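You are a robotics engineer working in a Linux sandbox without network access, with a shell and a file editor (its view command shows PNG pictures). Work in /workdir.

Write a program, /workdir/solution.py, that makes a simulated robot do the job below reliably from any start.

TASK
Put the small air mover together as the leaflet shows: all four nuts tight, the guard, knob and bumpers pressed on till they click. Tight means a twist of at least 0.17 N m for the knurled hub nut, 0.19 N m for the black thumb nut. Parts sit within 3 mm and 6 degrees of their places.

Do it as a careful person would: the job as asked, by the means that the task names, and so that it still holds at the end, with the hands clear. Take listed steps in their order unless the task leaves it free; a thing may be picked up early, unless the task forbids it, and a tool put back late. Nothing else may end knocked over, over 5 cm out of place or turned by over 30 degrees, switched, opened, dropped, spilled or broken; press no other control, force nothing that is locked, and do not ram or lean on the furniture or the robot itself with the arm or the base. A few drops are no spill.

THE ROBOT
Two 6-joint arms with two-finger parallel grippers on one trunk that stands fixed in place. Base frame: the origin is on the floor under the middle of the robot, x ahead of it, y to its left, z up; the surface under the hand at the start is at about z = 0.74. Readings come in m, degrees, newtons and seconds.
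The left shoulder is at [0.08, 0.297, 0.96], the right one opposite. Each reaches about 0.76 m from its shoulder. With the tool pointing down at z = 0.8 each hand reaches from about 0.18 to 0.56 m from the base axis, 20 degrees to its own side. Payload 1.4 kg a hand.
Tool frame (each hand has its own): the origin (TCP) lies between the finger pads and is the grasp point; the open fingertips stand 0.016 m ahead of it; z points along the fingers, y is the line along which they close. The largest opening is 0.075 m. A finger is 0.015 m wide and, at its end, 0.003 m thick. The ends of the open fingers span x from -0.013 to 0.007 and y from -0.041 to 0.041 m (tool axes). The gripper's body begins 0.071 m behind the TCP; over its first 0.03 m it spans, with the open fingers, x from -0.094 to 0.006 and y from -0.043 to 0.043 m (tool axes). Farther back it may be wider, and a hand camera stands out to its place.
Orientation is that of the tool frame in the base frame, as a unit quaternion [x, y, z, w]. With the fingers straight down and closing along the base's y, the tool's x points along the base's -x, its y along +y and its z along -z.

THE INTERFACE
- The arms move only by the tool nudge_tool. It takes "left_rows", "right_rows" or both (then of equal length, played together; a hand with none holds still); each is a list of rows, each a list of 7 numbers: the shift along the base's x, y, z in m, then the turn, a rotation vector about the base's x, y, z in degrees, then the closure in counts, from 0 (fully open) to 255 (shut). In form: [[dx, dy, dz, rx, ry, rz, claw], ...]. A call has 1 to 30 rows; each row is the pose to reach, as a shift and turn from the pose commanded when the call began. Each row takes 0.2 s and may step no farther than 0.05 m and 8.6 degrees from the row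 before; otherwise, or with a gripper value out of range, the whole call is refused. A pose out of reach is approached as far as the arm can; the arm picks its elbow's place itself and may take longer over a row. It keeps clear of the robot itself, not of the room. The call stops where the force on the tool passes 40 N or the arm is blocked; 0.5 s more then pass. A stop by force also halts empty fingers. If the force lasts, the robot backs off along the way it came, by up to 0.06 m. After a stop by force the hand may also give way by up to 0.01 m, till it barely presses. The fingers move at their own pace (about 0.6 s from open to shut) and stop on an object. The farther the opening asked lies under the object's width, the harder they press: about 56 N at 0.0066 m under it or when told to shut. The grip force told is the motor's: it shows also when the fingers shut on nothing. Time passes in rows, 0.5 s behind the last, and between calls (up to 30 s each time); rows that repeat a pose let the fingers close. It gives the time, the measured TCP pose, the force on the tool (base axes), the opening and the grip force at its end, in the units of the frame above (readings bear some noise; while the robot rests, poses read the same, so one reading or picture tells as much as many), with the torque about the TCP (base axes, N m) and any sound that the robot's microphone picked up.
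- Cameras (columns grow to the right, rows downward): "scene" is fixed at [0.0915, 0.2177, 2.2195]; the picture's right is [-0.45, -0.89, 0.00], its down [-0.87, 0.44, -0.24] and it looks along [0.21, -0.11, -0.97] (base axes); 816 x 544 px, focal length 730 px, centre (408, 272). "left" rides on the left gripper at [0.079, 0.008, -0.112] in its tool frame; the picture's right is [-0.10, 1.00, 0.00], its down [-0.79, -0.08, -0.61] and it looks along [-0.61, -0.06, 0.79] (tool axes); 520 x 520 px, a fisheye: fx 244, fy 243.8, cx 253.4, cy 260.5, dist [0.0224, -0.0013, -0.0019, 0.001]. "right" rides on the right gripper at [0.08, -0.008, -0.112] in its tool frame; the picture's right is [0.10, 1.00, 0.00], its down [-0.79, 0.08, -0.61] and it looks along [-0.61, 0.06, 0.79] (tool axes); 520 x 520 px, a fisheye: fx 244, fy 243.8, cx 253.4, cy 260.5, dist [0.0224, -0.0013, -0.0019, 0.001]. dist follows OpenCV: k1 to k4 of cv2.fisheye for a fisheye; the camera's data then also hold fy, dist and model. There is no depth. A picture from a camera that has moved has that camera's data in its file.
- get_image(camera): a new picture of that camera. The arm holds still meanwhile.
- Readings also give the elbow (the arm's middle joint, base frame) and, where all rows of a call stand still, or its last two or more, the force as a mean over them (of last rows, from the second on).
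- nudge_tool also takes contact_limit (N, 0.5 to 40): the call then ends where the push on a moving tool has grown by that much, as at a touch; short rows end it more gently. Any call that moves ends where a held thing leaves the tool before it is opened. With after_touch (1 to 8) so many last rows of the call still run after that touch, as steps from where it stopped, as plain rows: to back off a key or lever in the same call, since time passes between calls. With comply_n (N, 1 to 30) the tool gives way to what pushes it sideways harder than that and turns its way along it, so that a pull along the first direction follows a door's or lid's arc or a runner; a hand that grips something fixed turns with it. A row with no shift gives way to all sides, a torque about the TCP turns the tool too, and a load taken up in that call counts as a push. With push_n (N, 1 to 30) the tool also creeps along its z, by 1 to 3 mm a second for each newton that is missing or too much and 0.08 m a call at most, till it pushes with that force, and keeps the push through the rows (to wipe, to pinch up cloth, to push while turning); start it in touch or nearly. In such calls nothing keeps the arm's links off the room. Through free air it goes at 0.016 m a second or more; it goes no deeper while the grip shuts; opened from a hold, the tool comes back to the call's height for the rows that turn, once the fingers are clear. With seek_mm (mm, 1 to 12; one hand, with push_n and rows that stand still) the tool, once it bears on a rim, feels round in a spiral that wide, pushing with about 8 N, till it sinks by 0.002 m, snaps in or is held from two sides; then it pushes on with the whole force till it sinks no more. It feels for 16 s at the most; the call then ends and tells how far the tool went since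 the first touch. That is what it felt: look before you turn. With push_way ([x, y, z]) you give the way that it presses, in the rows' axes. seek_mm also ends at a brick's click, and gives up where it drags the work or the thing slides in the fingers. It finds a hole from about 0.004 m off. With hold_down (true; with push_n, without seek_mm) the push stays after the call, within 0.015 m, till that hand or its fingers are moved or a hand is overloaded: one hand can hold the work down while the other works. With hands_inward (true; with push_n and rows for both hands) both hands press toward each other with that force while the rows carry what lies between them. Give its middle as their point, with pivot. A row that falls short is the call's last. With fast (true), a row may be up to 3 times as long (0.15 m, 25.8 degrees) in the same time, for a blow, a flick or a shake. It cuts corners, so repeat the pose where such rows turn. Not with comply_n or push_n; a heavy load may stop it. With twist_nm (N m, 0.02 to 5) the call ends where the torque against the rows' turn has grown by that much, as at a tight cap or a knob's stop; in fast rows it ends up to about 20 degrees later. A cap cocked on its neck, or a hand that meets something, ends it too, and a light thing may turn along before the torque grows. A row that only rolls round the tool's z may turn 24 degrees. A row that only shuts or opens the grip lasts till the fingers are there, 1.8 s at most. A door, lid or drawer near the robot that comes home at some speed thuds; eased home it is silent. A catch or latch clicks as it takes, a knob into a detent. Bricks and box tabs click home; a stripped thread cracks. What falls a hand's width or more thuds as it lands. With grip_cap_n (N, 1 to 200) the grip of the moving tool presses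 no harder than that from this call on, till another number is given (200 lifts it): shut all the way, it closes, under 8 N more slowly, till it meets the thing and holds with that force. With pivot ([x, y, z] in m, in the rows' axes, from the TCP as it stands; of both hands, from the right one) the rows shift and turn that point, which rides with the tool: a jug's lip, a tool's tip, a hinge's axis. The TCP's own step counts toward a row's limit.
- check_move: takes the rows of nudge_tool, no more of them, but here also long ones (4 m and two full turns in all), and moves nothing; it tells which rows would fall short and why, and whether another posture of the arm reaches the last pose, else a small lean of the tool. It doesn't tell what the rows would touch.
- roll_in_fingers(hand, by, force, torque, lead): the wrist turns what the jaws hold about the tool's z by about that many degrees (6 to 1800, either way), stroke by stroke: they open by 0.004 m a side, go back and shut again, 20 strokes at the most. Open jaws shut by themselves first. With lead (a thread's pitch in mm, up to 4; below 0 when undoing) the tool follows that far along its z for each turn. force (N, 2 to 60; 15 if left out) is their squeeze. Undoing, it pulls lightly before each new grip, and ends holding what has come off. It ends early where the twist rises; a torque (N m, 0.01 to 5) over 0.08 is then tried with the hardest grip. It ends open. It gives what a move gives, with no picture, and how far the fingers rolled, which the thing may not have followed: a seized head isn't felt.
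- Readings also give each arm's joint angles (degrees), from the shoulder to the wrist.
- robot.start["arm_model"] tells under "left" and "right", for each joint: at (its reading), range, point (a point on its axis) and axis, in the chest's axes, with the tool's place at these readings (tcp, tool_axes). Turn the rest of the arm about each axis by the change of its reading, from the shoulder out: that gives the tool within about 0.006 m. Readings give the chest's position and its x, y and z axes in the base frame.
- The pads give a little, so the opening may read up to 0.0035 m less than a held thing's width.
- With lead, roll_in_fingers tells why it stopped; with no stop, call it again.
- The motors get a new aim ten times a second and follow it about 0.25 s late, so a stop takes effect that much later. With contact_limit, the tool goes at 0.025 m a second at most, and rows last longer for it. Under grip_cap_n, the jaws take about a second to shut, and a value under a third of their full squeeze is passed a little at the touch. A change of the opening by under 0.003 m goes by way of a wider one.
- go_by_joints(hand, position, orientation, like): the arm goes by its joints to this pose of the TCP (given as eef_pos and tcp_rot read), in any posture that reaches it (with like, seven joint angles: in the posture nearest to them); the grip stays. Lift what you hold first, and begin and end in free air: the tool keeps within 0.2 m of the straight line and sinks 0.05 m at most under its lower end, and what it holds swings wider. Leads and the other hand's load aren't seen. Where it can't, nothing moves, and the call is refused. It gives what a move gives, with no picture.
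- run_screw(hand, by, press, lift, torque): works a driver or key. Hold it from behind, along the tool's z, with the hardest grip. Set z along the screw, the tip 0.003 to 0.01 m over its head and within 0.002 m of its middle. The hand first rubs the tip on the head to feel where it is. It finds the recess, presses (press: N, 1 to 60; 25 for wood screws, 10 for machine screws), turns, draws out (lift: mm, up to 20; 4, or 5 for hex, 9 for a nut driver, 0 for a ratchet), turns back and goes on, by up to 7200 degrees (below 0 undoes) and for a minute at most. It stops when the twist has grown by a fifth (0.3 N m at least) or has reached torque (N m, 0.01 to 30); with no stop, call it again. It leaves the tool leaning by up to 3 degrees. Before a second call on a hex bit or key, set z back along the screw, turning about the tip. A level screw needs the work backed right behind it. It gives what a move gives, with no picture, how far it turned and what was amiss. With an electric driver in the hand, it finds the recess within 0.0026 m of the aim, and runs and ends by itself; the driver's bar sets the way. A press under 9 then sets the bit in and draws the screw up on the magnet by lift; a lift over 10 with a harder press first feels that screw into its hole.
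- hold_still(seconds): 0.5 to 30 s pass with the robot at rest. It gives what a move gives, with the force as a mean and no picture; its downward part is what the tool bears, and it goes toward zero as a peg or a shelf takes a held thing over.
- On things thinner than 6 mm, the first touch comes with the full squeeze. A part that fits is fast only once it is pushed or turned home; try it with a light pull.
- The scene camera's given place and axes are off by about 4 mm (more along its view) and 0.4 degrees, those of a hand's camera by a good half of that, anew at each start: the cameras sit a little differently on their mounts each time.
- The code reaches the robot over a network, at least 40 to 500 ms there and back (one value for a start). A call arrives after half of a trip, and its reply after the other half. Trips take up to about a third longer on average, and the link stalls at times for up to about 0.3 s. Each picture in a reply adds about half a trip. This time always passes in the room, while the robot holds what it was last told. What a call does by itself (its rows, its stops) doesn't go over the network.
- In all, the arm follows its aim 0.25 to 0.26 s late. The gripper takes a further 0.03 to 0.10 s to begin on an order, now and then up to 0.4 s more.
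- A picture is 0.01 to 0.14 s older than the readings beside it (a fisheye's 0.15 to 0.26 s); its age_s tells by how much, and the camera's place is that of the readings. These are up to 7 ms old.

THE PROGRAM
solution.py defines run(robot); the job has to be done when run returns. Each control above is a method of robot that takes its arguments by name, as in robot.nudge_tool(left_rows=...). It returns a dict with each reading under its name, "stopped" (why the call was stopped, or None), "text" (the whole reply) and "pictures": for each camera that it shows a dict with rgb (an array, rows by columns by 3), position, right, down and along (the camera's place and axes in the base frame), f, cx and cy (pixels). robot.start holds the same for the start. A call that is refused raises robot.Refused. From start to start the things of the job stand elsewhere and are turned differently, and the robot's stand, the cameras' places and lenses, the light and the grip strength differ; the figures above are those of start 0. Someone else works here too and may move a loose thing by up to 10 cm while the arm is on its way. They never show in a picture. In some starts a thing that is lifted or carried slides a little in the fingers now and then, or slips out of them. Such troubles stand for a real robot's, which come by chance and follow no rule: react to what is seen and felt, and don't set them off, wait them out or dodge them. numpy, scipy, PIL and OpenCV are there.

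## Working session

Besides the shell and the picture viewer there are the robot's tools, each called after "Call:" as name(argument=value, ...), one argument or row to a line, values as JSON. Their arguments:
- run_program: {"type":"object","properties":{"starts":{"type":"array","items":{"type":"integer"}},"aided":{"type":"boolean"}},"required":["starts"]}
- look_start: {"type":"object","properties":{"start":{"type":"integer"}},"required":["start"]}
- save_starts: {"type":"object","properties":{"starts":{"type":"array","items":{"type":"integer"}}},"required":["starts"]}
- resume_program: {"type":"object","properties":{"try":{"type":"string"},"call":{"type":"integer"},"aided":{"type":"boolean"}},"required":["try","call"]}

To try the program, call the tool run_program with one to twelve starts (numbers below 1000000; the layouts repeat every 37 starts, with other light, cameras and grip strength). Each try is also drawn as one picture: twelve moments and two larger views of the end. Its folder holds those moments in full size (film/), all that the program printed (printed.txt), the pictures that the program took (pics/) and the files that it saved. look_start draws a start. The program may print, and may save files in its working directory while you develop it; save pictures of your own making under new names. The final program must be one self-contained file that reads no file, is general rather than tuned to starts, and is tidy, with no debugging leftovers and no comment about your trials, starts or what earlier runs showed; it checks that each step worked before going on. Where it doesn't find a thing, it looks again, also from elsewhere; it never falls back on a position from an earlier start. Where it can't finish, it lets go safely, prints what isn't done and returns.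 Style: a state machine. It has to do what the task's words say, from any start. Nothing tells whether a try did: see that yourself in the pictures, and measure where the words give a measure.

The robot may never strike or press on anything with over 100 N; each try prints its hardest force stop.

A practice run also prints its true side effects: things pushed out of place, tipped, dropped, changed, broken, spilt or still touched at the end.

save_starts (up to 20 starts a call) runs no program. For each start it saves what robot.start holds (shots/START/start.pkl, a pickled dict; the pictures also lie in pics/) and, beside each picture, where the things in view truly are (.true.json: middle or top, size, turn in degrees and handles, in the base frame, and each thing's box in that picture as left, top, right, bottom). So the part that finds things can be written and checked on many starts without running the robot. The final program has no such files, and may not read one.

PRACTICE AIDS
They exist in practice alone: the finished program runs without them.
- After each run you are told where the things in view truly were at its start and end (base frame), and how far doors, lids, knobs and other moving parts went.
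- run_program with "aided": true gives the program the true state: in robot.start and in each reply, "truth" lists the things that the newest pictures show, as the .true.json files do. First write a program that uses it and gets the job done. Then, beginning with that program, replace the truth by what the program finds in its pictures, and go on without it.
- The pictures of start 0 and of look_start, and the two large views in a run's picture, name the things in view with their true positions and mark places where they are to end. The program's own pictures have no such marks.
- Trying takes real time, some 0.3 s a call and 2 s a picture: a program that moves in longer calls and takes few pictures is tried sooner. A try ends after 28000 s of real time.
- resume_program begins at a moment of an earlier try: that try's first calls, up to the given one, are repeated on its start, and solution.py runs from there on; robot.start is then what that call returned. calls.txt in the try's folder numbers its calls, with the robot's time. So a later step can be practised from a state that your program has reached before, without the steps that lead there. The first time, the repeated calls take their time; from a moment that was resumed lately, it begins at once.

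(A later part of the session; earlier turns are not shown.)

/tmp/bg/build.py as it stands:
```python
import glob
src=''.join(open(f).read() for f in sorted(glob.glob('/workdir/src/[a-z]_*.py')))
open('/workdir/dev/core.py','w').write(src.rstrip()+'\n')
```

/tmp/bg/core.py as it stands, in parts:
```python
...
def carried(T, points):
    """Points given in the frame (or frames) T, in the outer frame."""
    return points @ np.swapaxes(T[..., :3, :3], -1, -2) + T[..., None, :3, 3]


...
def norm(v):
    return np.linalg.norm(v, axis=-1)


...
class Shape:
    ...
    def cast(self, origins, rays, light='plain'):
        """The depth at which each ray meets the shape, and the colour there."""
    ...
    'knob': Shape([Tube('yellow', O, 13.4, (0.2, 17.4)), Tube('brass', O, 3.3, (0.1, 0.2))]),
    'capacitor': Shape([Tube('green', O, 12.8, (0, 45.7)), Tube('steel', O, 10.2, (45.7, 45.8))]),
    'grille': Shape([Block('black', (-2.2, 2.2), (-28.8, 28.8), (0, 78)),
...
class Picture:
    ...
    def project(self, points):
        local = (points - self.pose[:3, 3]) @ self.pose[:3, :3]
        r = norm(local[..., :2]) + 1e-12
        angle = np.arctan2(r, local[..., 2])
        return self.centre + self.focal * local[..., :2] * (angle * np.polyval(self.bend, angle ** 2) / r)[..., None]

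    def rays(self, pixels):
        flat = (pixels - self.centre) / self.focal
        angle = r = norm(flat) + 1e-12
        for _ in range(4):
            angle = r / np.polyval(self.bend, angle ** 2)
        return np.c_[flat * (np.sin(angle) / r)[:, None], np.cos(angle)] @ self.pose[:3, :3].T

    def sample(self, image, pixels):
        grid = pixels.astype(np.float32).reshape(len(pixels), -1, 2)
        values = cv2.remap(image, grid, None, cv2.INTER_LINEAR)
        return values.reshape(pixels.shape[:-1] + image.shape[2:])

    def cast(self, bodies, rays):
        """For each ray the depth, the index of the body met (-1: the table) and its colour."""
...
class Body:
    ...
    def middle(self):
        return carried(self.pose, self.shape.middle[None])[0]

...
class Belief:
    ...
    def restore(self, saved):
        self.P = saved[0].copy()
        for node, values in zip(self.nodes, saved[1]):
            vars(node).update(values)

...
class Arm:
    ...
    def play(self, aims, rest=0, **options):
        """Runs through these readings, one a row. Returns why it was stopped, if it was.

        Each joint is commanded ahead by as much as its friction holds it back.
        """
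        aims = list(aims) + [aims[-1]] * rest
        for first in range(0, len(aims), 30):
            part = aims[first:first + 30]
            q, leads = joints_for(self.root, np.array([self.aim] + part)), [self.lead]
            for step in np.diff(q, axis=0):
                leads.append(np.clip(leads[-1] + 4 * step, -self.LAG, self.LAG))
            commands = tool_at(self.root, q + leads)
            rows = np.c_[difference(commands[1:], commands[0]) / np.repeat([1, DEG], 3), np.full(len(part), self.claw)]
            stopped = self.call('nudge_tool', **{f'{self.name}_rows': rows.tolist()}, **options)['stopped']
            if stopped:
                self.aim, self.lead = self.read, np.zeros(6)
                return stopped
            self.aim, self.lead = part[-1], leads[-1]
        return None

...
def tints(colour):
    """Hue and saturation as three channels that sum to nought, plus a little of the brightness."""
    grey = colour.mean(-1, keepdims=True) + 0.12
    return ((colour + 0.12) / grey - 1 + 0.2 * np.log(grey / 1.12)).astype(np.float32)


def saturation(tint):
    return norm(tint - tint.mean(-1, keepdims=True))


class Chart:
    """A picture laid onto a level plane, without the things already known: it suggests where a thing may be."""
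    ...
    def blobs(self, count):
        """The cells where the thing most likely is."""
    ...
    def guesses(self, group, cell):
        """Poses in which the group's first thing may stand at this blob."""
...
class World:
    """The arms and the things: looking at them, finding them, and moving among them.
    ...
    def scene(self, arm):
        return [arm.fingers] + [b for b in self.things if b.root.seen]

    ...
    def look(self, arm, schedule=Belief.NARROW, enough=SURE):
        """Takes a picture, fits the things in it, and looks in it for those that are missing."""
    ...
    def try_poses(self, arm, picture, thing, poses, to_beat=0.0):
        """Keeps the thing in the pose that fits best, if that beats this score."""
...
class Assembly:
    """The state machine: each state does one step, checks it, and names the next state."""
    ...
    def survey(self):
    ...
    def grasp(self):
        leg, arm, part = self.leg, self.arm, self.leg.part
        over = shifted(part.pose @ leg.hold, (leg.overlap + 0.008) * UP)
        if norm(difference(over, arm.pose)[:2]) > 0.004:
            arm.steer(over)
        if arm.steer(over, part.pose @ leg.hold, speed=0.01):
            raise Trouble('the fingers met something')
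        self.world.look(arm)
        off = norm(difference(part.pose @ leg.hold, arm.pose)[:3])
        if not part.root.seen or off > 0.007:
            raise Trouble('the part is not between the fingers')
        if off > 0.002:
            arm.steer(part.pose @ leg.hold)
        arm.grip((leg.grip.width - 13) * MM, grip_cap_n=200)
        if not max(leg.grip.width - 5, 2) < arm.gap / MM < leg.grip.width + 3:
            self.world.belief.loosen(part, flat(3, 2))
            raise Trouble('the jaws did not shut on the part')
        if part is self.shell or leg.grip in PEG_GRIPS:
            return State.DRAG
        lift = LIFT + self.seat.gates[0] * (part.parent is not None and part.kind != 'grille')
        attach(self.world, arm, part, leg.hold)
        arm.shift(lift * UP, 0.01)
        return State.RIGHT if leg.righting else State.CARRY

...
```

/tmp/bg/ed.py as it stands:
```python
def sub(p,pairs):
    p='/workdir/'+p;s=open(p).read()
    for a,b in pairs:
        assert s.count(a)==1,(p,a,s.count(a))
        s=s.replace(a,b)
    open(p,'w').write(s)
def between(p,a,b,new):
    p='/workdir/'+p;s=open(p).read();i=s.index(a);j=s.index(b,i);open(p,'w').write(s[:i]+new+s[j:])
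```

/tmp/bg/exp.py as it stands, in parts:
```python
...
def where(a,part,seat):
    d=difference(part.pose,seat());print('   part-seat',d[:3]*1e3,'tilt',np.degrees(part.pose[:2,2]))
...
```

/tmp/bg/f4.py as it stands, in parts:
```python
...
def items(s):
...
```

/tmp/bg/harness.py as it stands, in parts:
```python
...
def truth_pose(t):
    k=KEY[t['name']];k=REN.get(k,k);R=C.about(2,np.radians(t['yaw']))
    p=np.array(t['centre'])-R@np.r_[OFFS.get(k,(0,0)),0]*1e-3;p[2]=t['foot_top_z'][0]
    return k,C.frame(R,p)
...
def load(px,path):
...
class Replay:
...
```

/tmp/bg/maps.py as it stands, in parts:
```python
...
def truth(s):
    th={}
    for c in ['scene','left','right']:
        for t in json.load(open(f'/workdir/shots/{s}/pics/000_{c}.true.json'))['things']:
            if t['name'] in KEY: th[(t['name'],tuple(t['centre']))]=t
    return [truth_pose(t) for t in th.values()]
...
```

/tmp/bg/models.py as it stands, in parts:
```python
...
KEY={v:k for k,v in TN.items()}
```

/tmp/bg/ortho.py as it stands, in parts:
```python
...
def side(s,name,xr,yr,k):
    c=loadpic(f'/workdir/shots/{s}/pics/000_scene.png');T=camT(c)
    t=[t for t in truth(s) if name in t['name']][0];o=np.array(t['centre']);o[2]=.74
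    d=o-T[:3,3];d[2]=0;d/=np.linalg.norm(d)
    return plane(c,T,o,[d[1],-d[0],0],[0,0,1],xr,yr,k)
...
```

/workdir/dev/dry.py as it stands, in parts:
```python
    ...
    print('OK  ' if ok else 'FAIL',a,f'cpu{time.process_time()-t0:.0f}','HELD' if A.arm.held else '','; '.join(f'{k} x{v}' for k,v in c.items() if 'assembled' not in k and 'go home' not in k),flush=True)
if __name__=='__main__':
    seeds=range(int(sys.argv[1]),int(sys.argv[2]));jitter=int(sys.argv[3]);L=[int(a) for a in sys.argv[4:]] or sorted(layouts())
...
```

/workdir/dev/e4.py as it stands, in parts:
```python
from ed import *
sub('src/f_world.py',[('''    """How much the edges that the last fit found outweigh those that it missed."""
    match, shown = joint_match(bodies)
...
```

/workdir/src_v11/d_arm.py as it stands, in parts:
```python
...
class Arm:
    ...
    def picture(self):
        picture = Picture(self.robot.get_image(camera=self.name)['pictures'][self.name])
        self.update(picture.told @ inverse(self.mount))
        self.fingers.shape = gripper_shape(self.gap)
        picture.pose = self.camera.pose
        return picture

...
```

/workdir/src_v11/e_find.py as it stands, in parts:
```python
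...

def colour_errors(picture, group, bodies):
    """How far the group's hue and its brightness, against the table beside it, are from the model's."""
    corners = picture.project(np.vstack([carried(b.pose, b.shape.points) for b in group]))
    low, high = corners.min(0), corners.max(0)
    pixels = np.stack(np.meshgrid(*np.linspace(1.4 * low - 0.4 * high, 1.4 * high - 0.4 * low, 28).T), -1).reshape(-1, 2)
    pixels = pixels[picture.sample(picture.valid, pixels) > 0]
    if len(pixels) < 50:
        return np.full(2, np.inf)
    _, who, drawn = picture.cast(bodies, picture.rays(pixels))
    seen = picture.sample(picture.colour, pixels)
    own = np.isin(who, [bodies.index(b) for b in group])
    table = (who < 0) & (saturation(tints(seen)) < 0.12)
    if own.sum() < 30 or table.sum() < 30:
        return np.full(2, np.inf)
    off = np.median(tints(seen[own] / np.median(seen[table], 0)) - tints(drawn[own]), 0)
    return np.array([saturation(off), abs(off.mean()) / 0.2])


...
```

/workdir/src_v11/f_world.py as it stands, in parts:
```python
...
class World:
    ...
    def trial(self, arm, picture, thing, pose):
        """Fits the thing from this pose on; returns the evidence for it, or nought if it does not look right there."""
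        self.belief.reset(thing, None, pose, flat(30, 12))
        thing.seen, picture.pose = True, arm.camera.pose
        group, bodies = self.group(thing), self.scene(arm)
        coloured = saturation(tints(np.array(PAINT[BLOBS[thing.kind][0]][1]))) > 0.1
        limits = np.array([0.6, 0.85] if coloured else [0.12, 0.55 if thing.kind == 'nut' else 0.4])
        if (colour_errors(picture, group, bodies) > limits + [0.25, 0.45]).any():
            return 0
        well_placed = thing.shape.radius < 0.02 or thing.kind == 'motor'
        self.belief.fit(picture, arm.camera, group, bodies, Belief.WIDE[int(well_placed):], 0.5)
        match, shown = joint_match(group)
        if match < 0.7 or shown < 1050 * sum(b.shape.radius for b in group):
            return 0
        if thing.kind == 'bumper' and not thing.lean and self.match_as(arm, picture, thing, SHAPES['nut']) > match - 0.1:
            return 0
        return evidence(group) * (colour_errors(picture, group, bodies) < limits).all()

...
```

```bash
cd /workdir/dev; export OMP_NUM_THREADS=1 OPENBLAS_NUM_THREADS=1; cat > ph.py <<'E'
from harness import *
from core import *
def do(folder):
    R=Replay(folder);truth={}
    for e in R.L[:45]:
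        if e['n']>0 and e['name']=='nudge_tool' and 'grip_cap_n' in e['args']: break
        for t in e['r'].get('truth') or []:
            if t['name'] in KEY: truth[tuple(t['centre'])]=truth_pose(t)[0]
    A=Assembly(R);w=A.world;out=[];look=World.look
    def f(self,arm,*a,**k):
        p=look(self,arm,*a,**k)
        if not arm.fingers.seen: return p
        for kind in ('bumper','nut','hub nut','mount','knob','capacitor'):
            saved=self.belief.saved();ms=[b for b in self.things if b.kind==kind]
            for b in ms: b.seen=False;b.upset=True
            chart=Chart(p,self.scene(arm),kind,0);b=ms[0];s2=self.belief.saved()
            for rank,cell in enumerate(chart.blobs(len(ms)+3)):
                if self.try_poses(arm,p,b,chart.guesses([b],cell)):
                    p.pose=arm.camera.pose;bodies=self.scene(arm)
                    c=p.project(carried(b.pose,b.shape.points));lo,hi=c.min(0),c.max(0)
                    px=np.stack(np.meshgrid(*np.linspace(2*lo-hi,2*hi-lo,48).T),-1).reshape(-1,2)
                    _,who,drawn=p.cast(bodies,p.rays(px))
                    d,kk=min((norm(np.array(c)[:2]-b.middle[:2]),k) for c,k in truth.items())
                    ds=min([norm(np.array(c)[:2]-b.middle[:2]) for c,k in truth.items() if k==kind]+[1])
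                    out.append(dict(f=folder,n=R.L[R.k]['n'],kind=kind,at=b.middle,lean=b.lean,match=b.match,shown=b.shown,ds=ds,near=(d,kk),rank=rank,
                        valid=p.sample(p.valid,px).reshape(48,48),who=np.where(who==bodies.index(b),1,np.where(who<0,0,2)).reshape(48,48),drawn=drawn.reshape(48,48,3),seen=p.sample(p.colour,px).reshape(48,48,3),size=hi-lo))
                self.belief.restore(s2);p.pose=arm.camera.pose
            self.belief.restore(saved);p.pose=arm.camera.pose
        return p
    World.look=f
    try: A.survey()
    except AssertionError as e: print('ended',e)
    World.look=look
    print(folder,len(out),[(o['kind'],np.round(o['at'][:2],2).tolist(),o['lean']) for o in out if o['ds']>.035],flush=True)
    pickle.dump(out,open(f'/workdir/tmp/ph_{folder}.pkl','wb'))
for f in sys.argv[1:]: do(f)
E
(timeout 500 python ph.py 028_start72 028_start35 028_start155 028_start33 028_start57 028_start59 014_start2 014_start4 > ../tmp/ph_a.txt 2>&1 &) ; timeout 500 python ph.py 028_start60 028_start69 028_start70 028_start71 028_start73 028_start98 014_start5 014_start1 > ../tmp/ph_b.txt 2>&1; sleep 5; cut -c1-600 ../tmp/ph_a.txt ../tmp/ph_b.txt
```

```text
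028_start72 46 [('bumper', [0.47, 0.14], 0), ('bumper', [0.27, 0.12], 2), ('bumper', [0.42, -0.23], 0), ('bumper', [0.7, 0.08], 1), ('bumper', [0.71, 0.04], 0), ('bumper', [0.65, 0.11], 2), ('nut', [0.65, 0.1], 0), ('hub nut', [0.65, -0.22], 1), ('bumper', [0.48, 0.13], 0), ('bumper', [0.44, 0.2], 1), ('bumper', [0.48, 0.13], 0), ('hub nut', [0.59, -0.22], 1), ('bumper', [0.69, 0.06], 1), ('bumper', [0.65, 0.13], 2), ('bumper', [0.48, 0.13], 0), ('bumper', [0.3, 0.29], 0), ('nut', [0.65, 0.12], 0), ('hub nut', [0.64, -0.2], 1), ('bumper', [0.54, -0.45], 1), ('bumper', [0.51, -0.73], 1), ('bump
ended (11, 'nudge_tool', 'get_image')
028_start35 21 [('bumper', [0.7, 0.07], 1), ('bumper', [0.71, 0.04], 0), ('bumper', [0.67, -0.05], 1), ('bumper', [0.63, -0.23], 2), ('bumper', [0.66, 0.1], 2), ('bumper', [0.27, 0.13], 1)]
028_start155 86 [('bumper', [0.35, 0.12], 1), ('bumper', [0.54, 0.49], 1), ('bumper', [0.35, 0.12], 0), ('bumper', [0.35, 0.12], 0), ('bumper', [0.28, -0.17], 1), ('bumper', [0.35, 0.12], 0), ('bumper', [0.4, -0.48], 1), ('bumper', [0.42, -0.47], 1), ('bumper', [0.35, 0.12], 0), ('bumper', [0.35, 0.12], 1), ('bumper', [0.28, 0.29], 1), ('nut', [0.34, 0.4], 1), ('bumper', [0.5, 0.6], 1), ('bumper', [0.35, 0.12], 0), ('bumper', [0.35, 0.12], 0)]
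028_start33 45 [('bumper', [0.46, 0.15], 0), ('bumper', [0.45, 0.25], 0), ('bumper', [0.45, 0.15], 0), ('bumper', [0.44, 0.24], 0), ('bumper', [0.44, 0.24], 0), ('bumper', [0.45, 0.15], 0), ('bumper', [0.44, 0.25], 0), ('bumper', [0.45, 0.15], 0)]
028_start60 36 [('bumper', [0.44, 0.15], 0), ('bumper', [0.42, 0.3], 0), ('bumper', [0.42, 0.3], 0), ('bumper', [0.44, 0.15], 0), ('bumper', [0.43, 0.3], 0), ('bumper', [0.44, 0.15], 0)]
028_start69 47 [('bumper', [0.48, 0.5], 0), ('bumper', [0.48, 0.5], 0), ('bumper', [0.48, -0.08], 1), ('bumper', [0.75, -0.13], 1), ('bumper', [0.35, 0.39], 0)]
028_start70 46 [('bumper', [0.47, -0.09], 1), ('bumper', [0.47, 0.16], 0), ('bumper', [0.45, 0.16], 0), ('bumper', [0.45, 0.16], 0), ('bumper', [0.45, 0.16], 0)]
028_start71 44 [('capacitor', [0.48, -0.24], 1), ('bumper', [0.65, 0.32], 1), ('bumper', [0.32, 0.07], 0), ('bumper', [0.5, 0.45], 0), ('bumper', [0.5, 0.44], 0), ('bumper', [0.32, 0.07], 0), ('bumper', [0.32, 0.07], 0), ('bumper', [0.32, 0.07], 0)]
028_start73 47 [('bumper', [0.37, -0.22], 1), ('bumper', [0.28, 0.09], 0), ('bumper', [0.52, 0.35], 1), ('bumper', [0.28, 0.09], 0), ('bumper', [0.28, 0.09], 0), ('bumper', [0.28, 0.09], 0), ('bumper', [0.28, 0.09], 0)]
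028_start98 45 [('bumper', [0.5, 0.12], 0), ('bumper', [0.49, 0.14], 0), ('bumper', [0.49, 0.14], 0), ('bumper', [0.46, 0.36], 0), ('bumper', [0.46, 0.36], 0), ('bumper', [0.49, 0.14], 0), ('bumper', [0.49, 0.14], 0), ('bumper', [0.48, -0.3], 1), ('bumper', [0.47, -0.3], 1)]
ended (13, 'get_image', 'nudge_tool')
014_start5 22 [('capacitor', [0.6, 0.01], 1), ('capacitor', [0.6, -0.0], 1), ('bumper', [0.66, -0.13], 1), ('bumper', [0.61, 0.25], 0), ('bumper', [0.25, 0.05], 0), ('bumper', [0.47, 0.09], 1)]
ended (11, 'get_image', 'nudge_tool')
014_start1 20 [('bumper', [0.23, -0.04], 0), ('hub nut', [0.71, -0.15], 1), ('bumper', [0.76, 0.13], 1)]
```

```bash
cd /workdir; for s in 33 35 155 70 69 98 71 73 57 59 60; do echo "== $s"; grep -v '^ *#\|^@' runs/028_start$s/out.txt | cut -c1-150 | uniq -c; grep STOP runs/028_start$s/out.txt | grep -v 'torque grew' | cut -c1-260; done
```

```text
== 33
      1 tilts 8
      1 The air mover is assembled.
      1 END calls 866 real 3291 cpu 76
== 35
      1 tilts 8
      2 bumper, choose: no hand can take the part to its seat
      1 bumper, grasp: the part is not between the fingers
      1 bumper, grasp: the fingers met something
      1 bumper, grasp: the part is not between the fingers
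      1 The air mover is assembled.
      1 END calls 793 real 3086 cpu 98
  #688 t1262 r 6r [-2.94 -0.33 43.94] 0d c63.0  -> [ 618.1 -262.8  963.5] F[ 1.9  0.3 -0.6] Mz0.0 g56.6/0 STOP stopped in row 6 (right hand): the force on the tool passed its limit at 40 N (the readings are from after the stop); the commanded pose is now the m
  #714 t1304 r 6r [ -4.74  -0.78 -31.95] 1d c150.0  -> [ 743.5 -231.5  816.4] F[-3.2 -0.8 11.4] Mz0.21 g30.6/0 STOP stopped in row 6 (right hand): the force on the tool passed its limit at 46 N (the readings are from after the stop); the commanded pose is now 
== 155
      1 tilts 8
      1 The air mover is assembled.
      1 END calls 778 real 3384 cpu 94
== 70
      1 tilts 9
      1 The air mover is assembled.
      1 END calls 823 real 3017 cpu 75
== 69
      1 tilts 9
      1 The air mover is assembled.
      1 END calls 716 real 2889 cpu 71
== 98
      1 tilts 9
      1 The air mover is assembled.
      1 END calls 847 real 3550 cpu 82
== 71
      1 tilts 9
      1 The air mover is assembled.
      1 END calls 763 real 2714 cpu 74
== 73
      1 tilts 9
      1 hub nut, insert: the part does not go home on its seat
      1 The air mover is assembled.
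      1 END calls 804 real 3113 cpu 74
== 57
      1 tilts 9
      1 mount, align: the part does not come in line with its seat
      1 The air mover is assembled.
      1 END calls 737 real 3010 cpu 68
== 59
      1 tilts 9
      1 The air mover is assembled.
      1 END calls 696 real 2719 cpu 66
== 60
      1 tilts 9
      1 hub nut, insert: the part does not go home on its seat
      1 The air mover is assembled.
      1 END calls 784 real 2993 cpu 77
```

```bash
cd /workdir/dev; export OMP_NUM_THREADS=1 OPENBLAS_NUM_THREADS=1; sleep 45; cat > ph2.py <<'E'
from harness import *
from core import *
import glob
O=[o for f in sorted(glob.glob('/workdir/tmp/ph_0*.pkl')) for o in pickle.load(open(f,'rb'))]
for o in O:
    same=[p for p in O if p['f']==o['f'] and p['kind']==o['kind'] and p['lean']==0 and norm(p['at']-o['at'])<.03]
    o['true']=o['ds']<.035 or (o['kind']=='bumper' and o['at'][0]<.63 and len(same)>=1)
def feats(o):
    seen,who,drawn,valid=o['seen'],o['who'],o['drawn'],o['valid']>0
    inner=np.zeros((48,48),bool);inner[9:39,9:39]=True
    r=[]
    for box in (inner,np.ones_like(inner)):
        bg=(who==0)&valid&box
        ref=np.median(seen[bg&(saturation(tints(seen))<.12)],0)
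        t=tints(seen/ref)
        sat=saturation(t)
        r.append((sat[bg]>.1).mean())
        r.append((np.abs(t.mean(-1))[bg]/.2>.2).mean())
    # explained share
    box=inner&valid&(who!=2);ref=np.median(seen[(who==0)&box],0);t=tints(seen/ref);d=tints(drawn)
    g,gd=t.mean(-1)/.2,d.mean(-1)/.2
    r.append(np.corrcoef(g[box],gd[box])[0,1])
    own=(who==1)&valid
    r.append(np.sqrt((saturation(t-d)[box]**2).mean()))
    r.append(np.sqrt(((g-gd)[box]**2).mean()))
    return np.array(r)
if __name__=='__main__':
  for kind in ('bumper','nut','hub nut','mount','knob','capacitor'):
    for tr in (True,False):
        F=np.array([feats(o) for o in O if o['kind']==kind and o['true']==tr])
        if len(F): print(kind,tr,len(F));print(np.percentile(F,[0,10,50,90,100],axis=0))
  ims=[]
  sel=[o for o in O if not o['true']]+[o for o in O if o['true'] and o['kind']=='bumper'][::2]
  for o in sel[:130]:
    im=cv2.resize(np.clip(o['seen']*150,0,255).astype(np.uint8)[::-1,::-1,::-1],(120,120),interpolation=cv2.INTER_CUBIC);f=feats(o)
    cv2.putText(im,f"{o['kind'][:3]}{o['lean']} {o['match']:.2f} {o['shown']}",(2,12),0,.4,(0,128,0) if o['true'] else (0,0,255),1)
    cv2.putText(im,f"{f[0]:.2f} c{f[4]:.2f}",(2,116),0,.4,(255,0,0),1);ims.append(im)
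  while len(ims)%13: ims.append(ims[0]*0)
  cv2.imwrite('v.png',np.vstack([np.hstack(ims[i:i+13]) for i in range(0,len(ims),13)]))
E
python ph2.py
```

```text
bumper True 142
[[0.   0.01 0.   0.01 0.47 0.01 0.07]
 [0.   0.03 0.   0.02 0.65 0.02 0.09]
 [0.   0.09 0.   0.05 0.81 0.02 0.14]
 [0.   0.16 0.02 0.12 0.88 0.03 0.22]
 [0.11 0.56 0.25 0.57 0.91 0.14 0.42]]
bumper False 44
[[0.   0.05 0.   0.04 0.07 0.02 0.12]
 [0.   0.12 0.   0.08 0.27 0.03 0.16]
 [0.04 0.23 0.05 0.22 0.57 0.06 0.24]
 [0.37 0.64 0.35 0.69 0.76 0.17 0.39]
 [0.79 0.69 0.65 0.97 0.86 0.37 0.51]]
nut True 160
[[0.   0.03 0.   0.02 0.72 0.01 0.13]
 [0.   0.08 0.   0.05 0.81 0.01 0.15]
 [0.   0.14 0.   0.08 0.88 0.02 0.18]
 [0.   0.2  0.03 0.21 0.92 0.03 0.25]
 [0.09 0.44 0.22 0.5  0.94 0.08 0.32]]
nut False 4
[[0.   0.04 0.   0.02 0.47 0.02 0.26]
 [0.   0.18 0.   0.13 0.47 0.02 0.29]
 [0.21 0.54 0.18 0.4  0.5  0.1  0.39]
 [0.46 0.72 0.36 0.43 0.69 0.18 0.45]
 [0.47 0.79 0.36 0.43 0.76 0.18 0.47]]
hub nut True 41
[[0.02 0.03 0.01 0.02 0.22 0.11 0.13]
 [0.03 0.07 0.01 0.05 0.38 0.12 0.18]
 [0.04 0.14 0.03 0.08 0.62 0.13 0.24]
 [0.1  0.19 0.13 0.26 0.78 0.17 0.31]
 [0.31 0.26 0.25 0.32 0.91 0.19 0.35]]
hub nut False 4
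[[0.25 0.35 0.15 0.23 0.26 0.27 0.34]
 [0.25 0.37 0.17 0.27 0.32 0.28 0.36]
 [0.28 0.43 0.22 0.38 0.45 0.31 0.4 ]
 [0.37 0.56 0.28 0.48 0.53 0.34 0.44]
 [0.4  0.6  0.31 0.51 0.57 0.35 0.45]]
mount True 177
[[0.01 0.01 0.   0.01 0.31 0.11 0.14]
 [0.03 0.04 0.01 0.03 0.62 0.12 0.16]
 [0.05 0.1  0.02 0.09 0.83 0.14 0.2 ]
 [0.08 0.18 0.07 0.2  0.89 0.17 0.27]
 [0.33 0.42 0.37 0.41 0.92 0.24 0.38]]
knob True 59
[[0.02 0.01 0.01 0.01 0.16 0.08 0.09]
 [0.04 0.04 0.01 0.04 0.44 0.09 0.1 ]
 [0.05 0.11 0.02 0.07 0.68 0.11 0.15]
 [0.09 0.17 0.04 0.13 0.8  0.14 0.22]
 [0.16 0.3  0.12 0.19 0.88 0.17 0.45]]
capacitor True 36
[[0.   0.02 0.   0.01 0.4  0.07 0.11]
 [0.   0.03 0.   0.02 0.72 0.08 0.12]
 [0.   0.08 0.   0.09 0.84 0.1  0.15]
 [0.02 0.2  0.1  0.27 0.89 0.12 0.24]
 [0.11 0.26 0.19 0.33 0.92 0.17 0.33]]
capacitor False 3
[[0.02 0.31 0.06 0.29 0.18 0.23 0.31]
 [0.03 0.32 0.08 0.33 0.24 0.23 0.32]
 [0.07 0.36 0.16 0.5  0.5  0.24 0.32]
 [0.16 0.5  0.21 0.5  0.52 0.33 0.4 ]
 [0.19 0.53 0.22 0.5  0.53 0.35 0.42]]
```

View /workdir/dev/v.png

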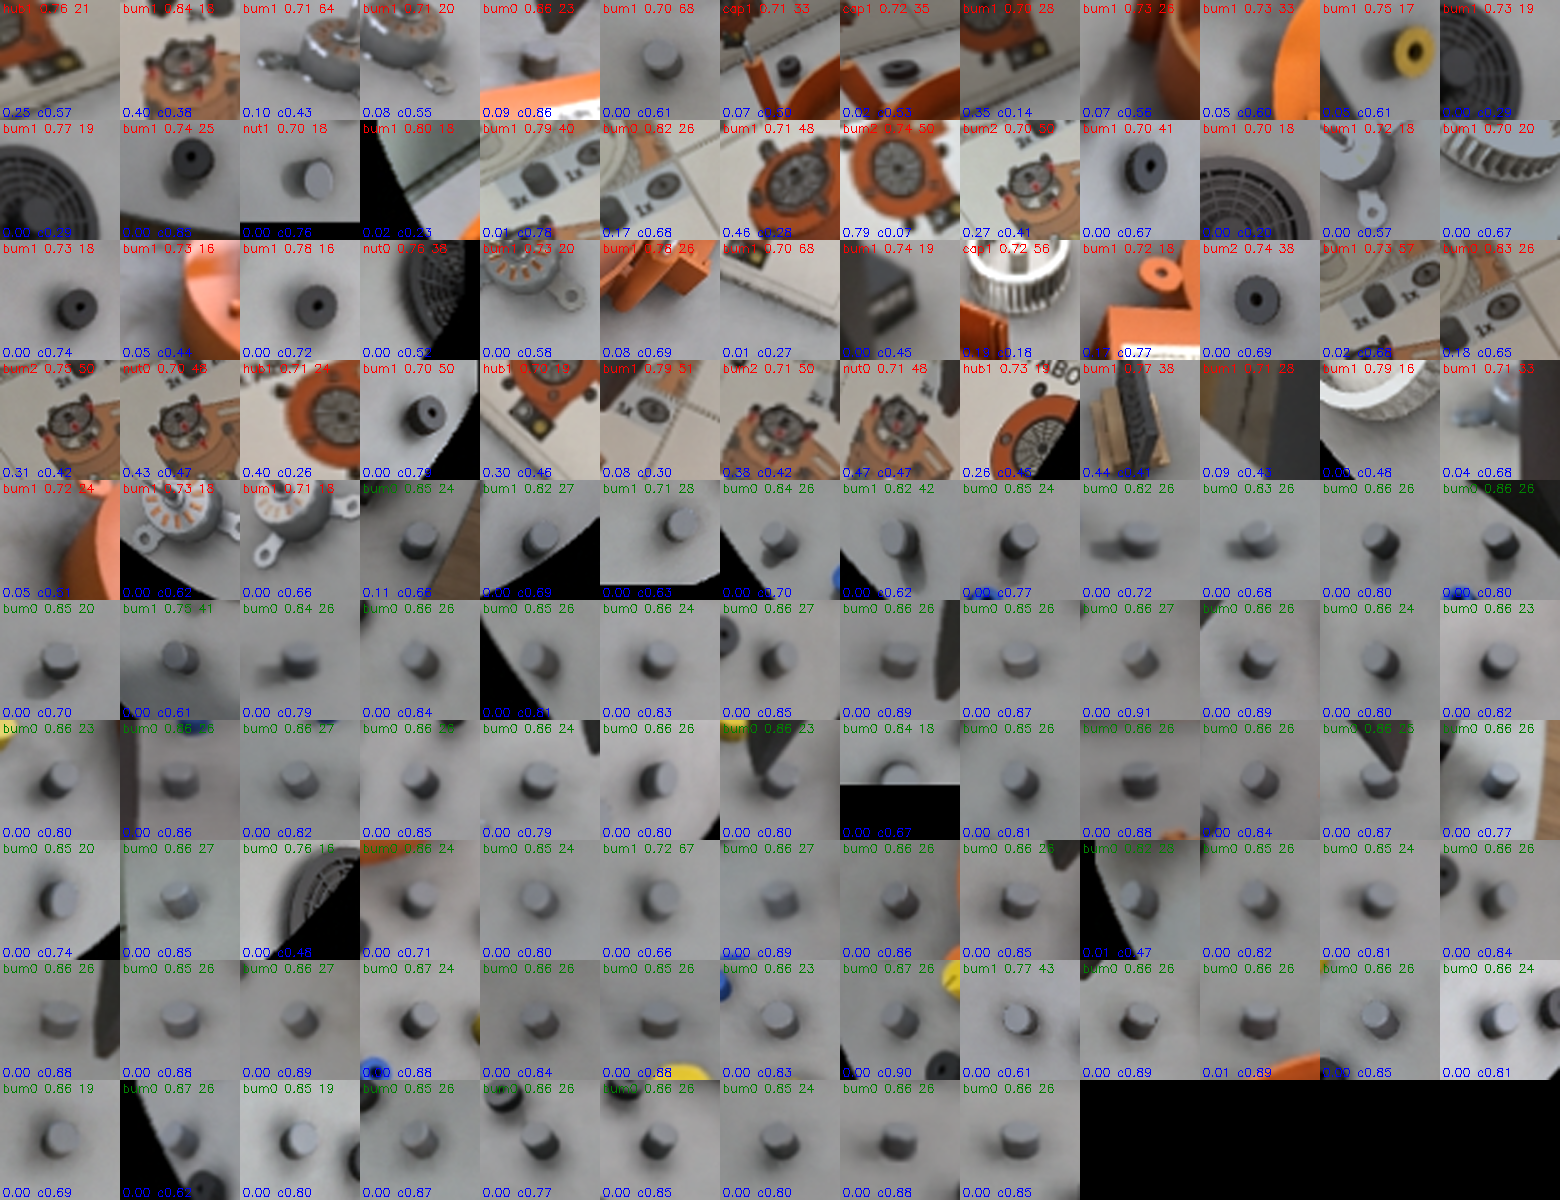

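```bash
cd /workdir/dev; export OMP_NUM_THREADS=1 OPENBLAS_NUM_THREADS=1; cat > ph3.py <<'E'
from ph2 import *
def f2(o):
    seen,who,valid=o['seen'],o['who'],o['valid']>0
    bg=cv2.erode(((who==0)&valid).astype(np.uint8),np.ones((5,5)))>0
    g=np.log(seen.mean(-1)+.12).astype(np.float32)
    hat=cv2.morphologyEx(g,cv2.MORPH_BLACKHAT,np.ones((5,5)))
    near=cv2.dilate((who==1).astype(np.uint8),np.ones((7,7)))>0
    ring=near&(who!=1)
    ref=np.median(seen[(who==0)&valid&(saturation(tints(seen))<.12)],0)
    sat=saturation(tints(seen/ref))
    return np.array([(hat[bg]>.08).mean(),(hat[bg]>.14).mean(),(sat[bg]>.1).mean(),(who[ring]==2).mean(),feats(o)[4]])
for o in O: o['F']=f2(o)
for kind in ('bumper','nut','hub nut','mount','knob','capacitor'):
    F=np.array([o['F'] for o in O if o['kind']==kind and o['true']]);print(kind,len(F));print(np.percentile(F,[50,90,95,100],axis=0).round(3).tolist())
sel=[o for o in O if not o['true']]
sel.sort(key=lambda o:o['F'][0])
tr=sorted([o for o in O if o['true']],key=lambda o:-o['F'][0])[:36]
ims=[]
for o in sel+tr:
    im=cv2.resize(np.clip(o['seen']*150,0,255).astype(np.uint8)[::-1,::-1,::-1],(120,120),interpolation=cv2.INTER_CUBIC);f=o['F']
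    cv2.putText(im,f"{o['kind'][:3]}{o['lean']} {o['match']:.2f} {o['shown']}",(2,12),0,.4,(0,128,0) if o['true'] else (0,0,255),1)
    cv2.putText(im,f"{f[0]*100:.1f} {f[1]*100:.1f} r{f[3]:.2f}",(2,116),0,.42,(255,0,0),1);ims.append(im)
while len(ims)%13: ims.append(ims[0]*0)
cv2.imwrite('v.png',np.vstack([np.hstack(ims[i:i+13]) for i in range(0,len(ims),13)]))
E
python ph3.py
```

```text
bumper 145
[[0.001, 0.0, 0.0, 0.0, 0.808], [0.017, 0.008, 0.001, 0.0, 0.882], [0.02, 0.012, 0.004, 0.008, 0.893], [0.183, 0.112, 0.273, 0.324, 0.91]]
nut 166
[[0.002, 0.0, 0.0, 0.0, 0.884], [0.028, 0.019, 0.027, 0.0, 0.922], [0.039, 0.027, 0.111, 0.0, 0.931], [0.112, 0.082, 0.216, 0.338, 0.94]]
hub nut 42
[[0.005, 0.0, 0.001, 0.0, 0.635], [0.026, 0.013, 0.13, 0.0, 0.824], [0.031, 0.014, 0.185, 0.0, 0.866], [0.032, 0.018, 0.261, 0.379, 0.906]]
mount 180
[[0.006, 0.001, 0.0, 0.0, 0.828], [0.033, 0.025, 0.044, 0.0, 0.894], [0.05, 0.034, 0.07, 0.0, 0.9], [0.099, 0.078, 0.374, 0.411, 0.919]]
knob 61
[[0.004, 0.001, 0.0, 0.0, 0.683], [0.024, 0.011, 0.0, 0.031, 0.794], [0.025, 0.015, 0.006, 0.149, 0.845], [0.05, 0.022, 0.164, 0.36, 0.881]]
capacitor 36
[[0.01, 0.009, 0.0, 0.0, 0.844], [0.107, 0.066, 0.086, 0.273, 0.891], [0.116, 0.082, 0.174, 0.346, 0.901], [0.125, 0.095, 0.204, 0.369, 0.92]]
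```

View /workdir/dev/v.png

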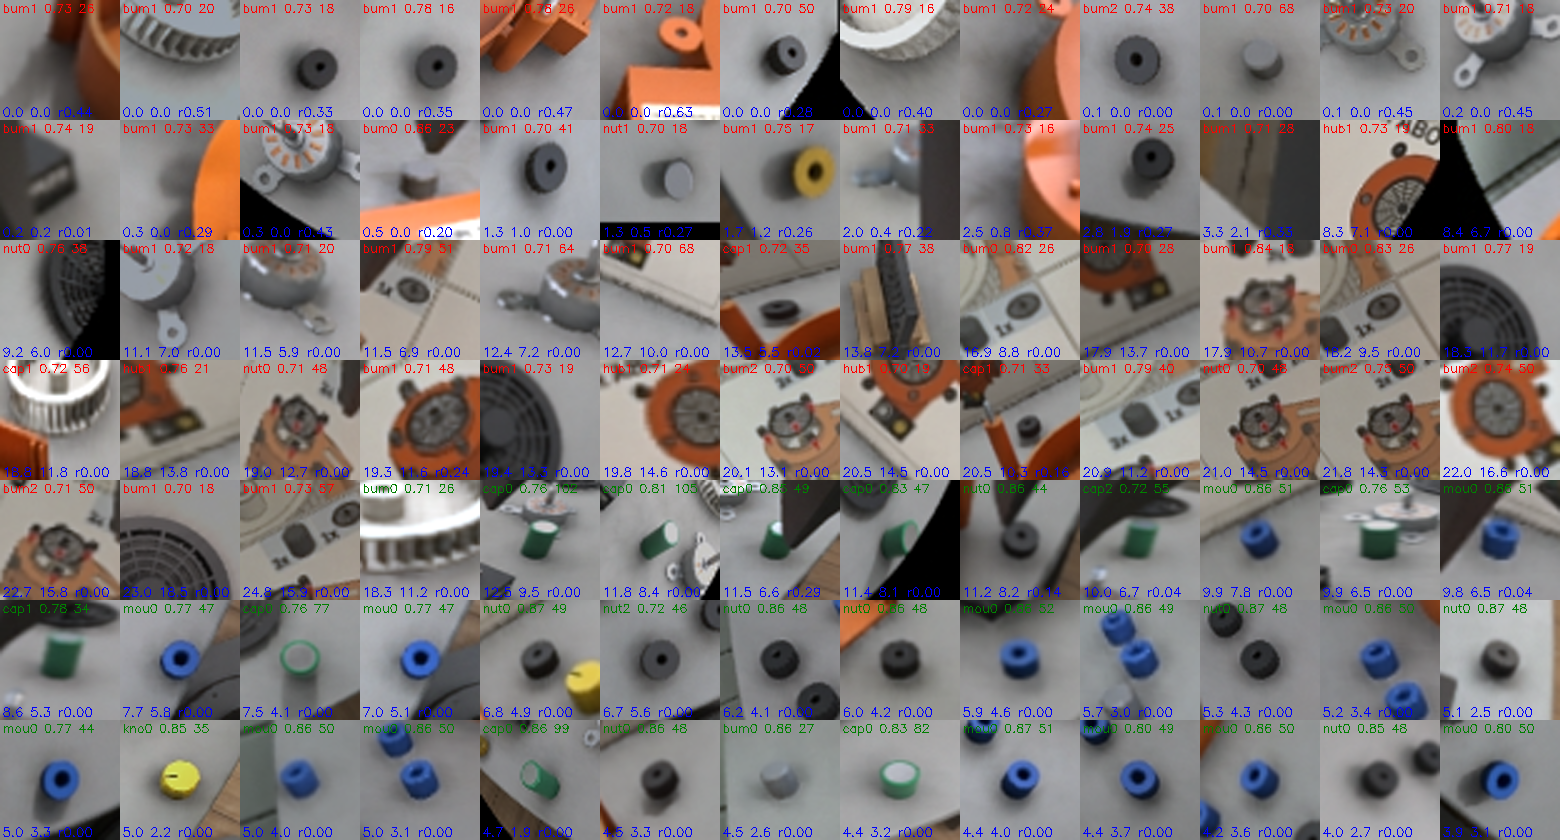

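```bash
cd /workdir/dev; export OMP_NUM_THREADS=1 OPENBLAS_NUM_THREADS=1; cat > e1.py <<'E'
from ed import *
sub('src/e_find.py',[('''def colour_errors(picture, group, bodies):
    """How far the group's hue and its brightness, against the table beside it, are from the model's."""
    corners = picture.project(np.vstack([carried(b.pose, b.shape.points) for b in group]))
    low, high = corners.min(0), corners.max(0)
    pixels = np.stack(np.meshgrid(*np.linspace(1.4 * low - 0.4 * high, 1.4 * high - 0.4 * low, 28).T), -1).reshape(-1, 2)
''','''def pixels_round(picture, group, margin, count):
    """A square grid of pixels over the group, with this share of its size added on each side."""
    corners = picture.project(np.vstack([carried(b.pose, b.shape.points) for b in group]))
    low, high = corners.min(0), corners.max(0)
    return np.stack(np.meshgrid(*np.linspace(low - margin * (high - low), high + margin * (high - low), count).T), -1)


def doubt(picture, thing, bodies):
    """How much better a small thing must fit where it might be a drawing on the leaflet, or a neighbour's shadow."""
    pixels = pixels_round(picture, [thing], 1, 48)
    who = picture.cast(bodies, picture.rays(pixels.reshape(-1, 2)))[1].reshape(pixels.shape[:2])
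    bare = ndimage.minimum_filter((who < 0) & (picture.sample(picture.valid, pixels) > 0), 5)
    printed = ndimage.black_tophat(np.log(picture.sample(picture.colour, pixels).mean(-1) + 0.12), 5) > 0.08
    own = who == bodies.index(thing)
    rim = ndimage.maximum_filter(own, 7) & ~own
    in_print, touched = printed[bare].sum() / (bare.sum() + 1), (who[rim] > 0).sum() / (rim.sum() + 1)
    return 2 * max(in_print - 0.03, 0) + 0.3 * touched * (thing.lean == 1)


def colour_errors(picture, group, bodies):
    """How far the group's hue and its brightness, against the table beside it, are from the model's."""
    pixels = pixels_round(picture, group, 0.4, 28).reshape(-1, 2)
''')])
sub('src/f_world.py',[('''            return 0
        if thing.kind == 'bumper' and not thing.lean''','''            return 0
        if (thing.lean or thing.kind in ('nut', 'hub nut', 'bumper')) and match < 0.7 + doubt(picture, thing, bodies):
            return 0
        if thing.kind == 'bumper' and not thing.lean''')])
E
PYTHONPATH=. python e1.py && python build.py; cat ../src/d_arm.py; grep -n "def joint_room" -B12 -A10 ../src/a_base.py
```

```text
# ---------------------------------------------------------------- the arms

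class Trouble(Exception):
    """A step did not work out; the message says how."""


class Arm:
    """One arm: its readings, the correction from them to the true pose, and its moves.

    Error states: six joint offsets, three sags, a shift of the whole arm, and a drift that changes as it moves.
    """

    DRIFT = spread(0.9, 0.22)
    LAG = np.array([0.0, 0.25, 0.08, 0.48, 0.42, 0.5]) * DEG
    OPENING = 0.075

    def __init__(self, robot, belief, name):
        self.robot, self.belief, self.name = robot, belief, name
        self.side = 1 if name == 'left' else -1
        self.root = ROOTS[name]
        self.parent, self.slot, self.held, self.reply = None, None, None, robot.start
        self.errors = np.zeros(18)
        self.read = self.aim = self.told_pose()
        self.lead = np.zeros(6)
        self.pose, self.claw, self.clicks, self.grey = self.read, 0, 0, np.full(3, 150.0)
        mixing = np.eye(18)
        mixing[9:12, :6] = -self.jacobian()[:3]
        sizes = np.r_[np.array([0.6, 0.9, 0.9, 3, 2, 1.5, 0.7, 0.7, 0.7]) * DEG, [6 * MM] * 3]
        belief.add(self, mixing @ np.diag(np.r_[sizes ** 2, np.diag(self.DRIFT)]) @ mixing.T)
        self.mount = inverse(self.read) @ Picture(robot.start['pictures'][name]).told
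        self.camera = belief.add(Body('camera', None, self, self.mount), spread(2.2, 0.3))
        self.fingers = belief.add(Body('fingers', None, self, np.eye(4)), spread(0.1, 0.05))

    def told(self, key):
        return np.array(self.reply[f'{self.name}_{key}'])

    def told_pose(self):
        return frame(Rotation.from_quat(self.told('tcp_rot')).as_matrix(), self.told('eef_pos'))

    @property
    def gap(self):
        return float(self.told('finger_gap'))

    @property
    def aimed_gap(self):
        return self.OPENING * (1 - self.claw / 255)

    @property
    def gripping(self):
        """Whether something keeps the jaws from shutting as far as they were told to."""
        return self.gap > self.aimed_gap + 0.002

    @staticmethod
    def sag(q):
        """How the three sags enter the joints."""
        M = np.zeros(q.shape + (3,))
        total = np.cumsum(q[..., 1:4], -1)
        M[..., 1, 0], M[..., 2, 1], M[..., 3, 2] = np.moveaxis(np.sin(total), -1, 0)
        return M

    def offsets(self, q):
        return self.errors[:6] + self.sag(q) @ self.errors[6:9]

    def true_at(self, q):
        T = tool_at(self.root, q + self.offsets(q))
        return frame(turn(self.errors[15:]) @ T[..., :3, :3], T[..., :3, 3] + self.errors[9:12] + self.errors[12:15])

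    def joints(self, pose):
        """The joint readings at which the tool truly has this pose."""
        T = frame(turn(-self.errors[15:]) @ pose[..., :3, :3], pose[..., :3, 3] - self.errors[9:12] - self.errors[12:15])
        q = joints_for(self.root, T)
        return q - self.offsets(q - self.offsets(q))

    def reading_for(self, pose):
        return tool_at(self.root, self.joints(pose))

    def jacobian(self):
        q = joints_for(self.root, self.read)
        q = q + self.offsets(q)
        return difference(tool_at(self.root, q + 1e-5 * np.eye(6)), tool_at(self.root, q)).T / 1e-5

    def sensitivity(self):
        J = self.jacobian()
        return np.hstack([J, J @ self.sag(joints_for(self.root, self.read)), np.eye(6, 3), np.eye(6)])

    def correct(self, step):
        self.errors = self.errors + step
        self.pose = self.true_at(joints_for(self.root, self.read))

    def update(self, read):
        """Takes a new reading; the farther the arm went, the less is known of its drift."""
        step = difference(read, self.read)
        kept = np.exp(-(norm(step[:3]) + 0.15 * norm(step[3:])) / 0.12)
        drift = slice(self.slot.start + 12, self.slot.stop)
        self.belief.P[drift] *= kept
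        self.belief.P[:, drift] *= kept
        self.belief.P[drift, drift] += (1 - kept ** 2) * self.DRIFT
        self.read = read
        self.correct(np.r_[np.zeros(12), (kept - 1) * self.errors[12:]])

    def call(self, control, **arguments):
        self.reply = getattr(self.robot, control)(**arguments)
        self.update(self.told_pose())
        self.clicks += 'snap' in self.reply['text'] or 'click' in self.reply['text']
        return self.reply

    def picture(self):
        picture = Picture(self.robot.get_image(camera=self.name)['pictures'][self.name])
        self.update(picture.told @ inverse(self.mount))
        self.fingers.shape = gripper_shape(self.gap)
        picture.pose = self.camera.pose
        return picture

    def play(self, aims, rest=0, **options):
        """Runs through these readings, one a row. Returns why it was stopped, if it was.

        Each joint is commanded ahead by as much as its friction holds it back.
        """
        aims = list(aims) + [aims[-1]] * rest
        for first in range(0, len(aims), 30):
            part = aims[first:first + 30]
            q, leads = joints_for(self.root, np.array([self.aim] + part)), [self.lead]
            for step in np.diff(q, axis=0):
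                leads.append(np.clip(leads[-1] + 4 * step, -self.LAG, self.LAG))
            commands = tool_at(self.root, q + leads)
            rows = np.c_[difference(commands[1:], commands[0]) / np.repeat([1, DEG], 3), np.full(len(part), self.claw)]
            stopped = self.call('nudge_tool', **{f'{self.name}_rows': rows.tolist()}, **options)['stopped']
            if stopped:
                self.aim, self.lead = self.read, np.zeros(6)
                return stopped
            self.aim, self.lead = part[-1], leads[-1]
        return None

    def rebase(self, share=1.0):
        """In free air: takes the reading for what the command stands for, so that the next move makes up the rest."""
        self.aim = nudged(self.aim, share * difference(self.read, self.aim))

    def ease(self):
        """In touch: takes the push off the hand."""
        self.play(self.paced([self.read], 0.01))

    def paced(self, aims, speed):
        """Rows along these readings, at most so many metres a row, eased at both ends."""
        aims = [self.aim] + list(aims)
        steps = np.array([difference(b, a) for a, b in zip(aims, aims[1:])])
        rows = np.maximum(norm(steps[:, :3]) / speed, norm(steps[:, 3:]) / min(6.5 * DEG, 4 * speed)) + 1e-6
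        ends = np.r_[0, np.cumsum(rows)]
        count = int(np.ceil(ends[-1]))
        pace = np.ones(1) if ends[-1] < 0.5 else np.r_[0.5, np.ones(count - 1), 0.5]
        marks = np.interp(np.cumsum(pace) / pace.sum() * ends[-1], ends, np.arange(len(aims)))
        index = np.minimum(marks.astype(int), len(steps) - 1)
        return [nudged(aims[k], steps[k] * (mark - k)) for k, mark in zip(index, marks)]

    def move(self, *poses, speed=0.03, rest=0, **options):
        """Goes through these true poses in straight lines."""
        return self.play(self.paced([self.reading_for(p) for p in poses], speed), rest, **options)

    def shift(self, offset, speed=0.02, rest=0, **options):
        return self.play(self.paced([shifted(self.aim, offset)], speed), rest, **options)

    def steer(self, *poses, speed=0.008):
        """A move from free air that is to end exactly."""
        self.rebase()
        return self.move(*poses, speed=speed, rest=1)

    def open_to(self, gap):
        self.claw = int(np.clip(round(255 * (1 - gap / self.OPENING)), 0, 255))

    def grip(self, gap, **options):
        self.open_to(gap)
        self.play([self.aim], **options)

    def post(self, swing, reach, height, tilt, heading):
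        """A pose over the table; a hand that holds something keeps its tilt."""
        x, y = self.root[:2] + polar(reach, swing * self.side)
        tilt = np.arccos(min(-self.pose[2, 2], 1)) if self.held else tilt * DEG
        return frame(pointing((swing + heading) * self.side * DEG, tilt), [x, y, height])

    def outline(self):
        """Points on the hand and on what it holds, in the tool's frame."""
        if self.held is None:
            return np.r_[gripper_points(self.gap), gripper_points(self.aimed_gap)]
        own = self.held.shape.points
        return np.r_[gripper_points(self.gap), carried(self.held.local, own[::1 + len(own) // 300])]


131-    M = about(2, -swing) @ T[..., :3, :3] @ DOWN
132-    pitch = np.arctan2(M[..., 0, 2], M[..., 2, 2])
133-    out = np.hypot(x, y) - 0.02 + WRIST_LINK * np.sin(pitch)
134-    high = z + WRIST_LINK * np.cos(pitch)
135-    fore = np.hypot(FOREARM, FOREARM_RISE)
136-    bend = np.arccos(np.clip((out ** 2 + high ** 2 - UPPER_ARM ** 2 - fore ** 2) / (2 * UPPER_ARM * fore), -1, 1))
137-    shoulder = np.arctan2(out, high) - np.arctan2(fore * np.sin(bend), UPPER_ARM + fore * np.cos(bend))
138-    elbow = bend + np.arctan2(FOREARM_RISE, FOREARM)
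139-    return np.stack([swing, shoulder, elbow, pitch + np.pi - shoulder - elbow,
140-                     -np.arcsin(np.clip(M[..., 1, 2], -1, 1)), np.arctan2(M[..., 1, 0], M[..., 1, 1])], -1)
141-
142-
143:def joint_room(q):
144-    return np.minimum(q - JOINT_LOW, JOINT_HIGH - q).min(-1)
145-
146-
```

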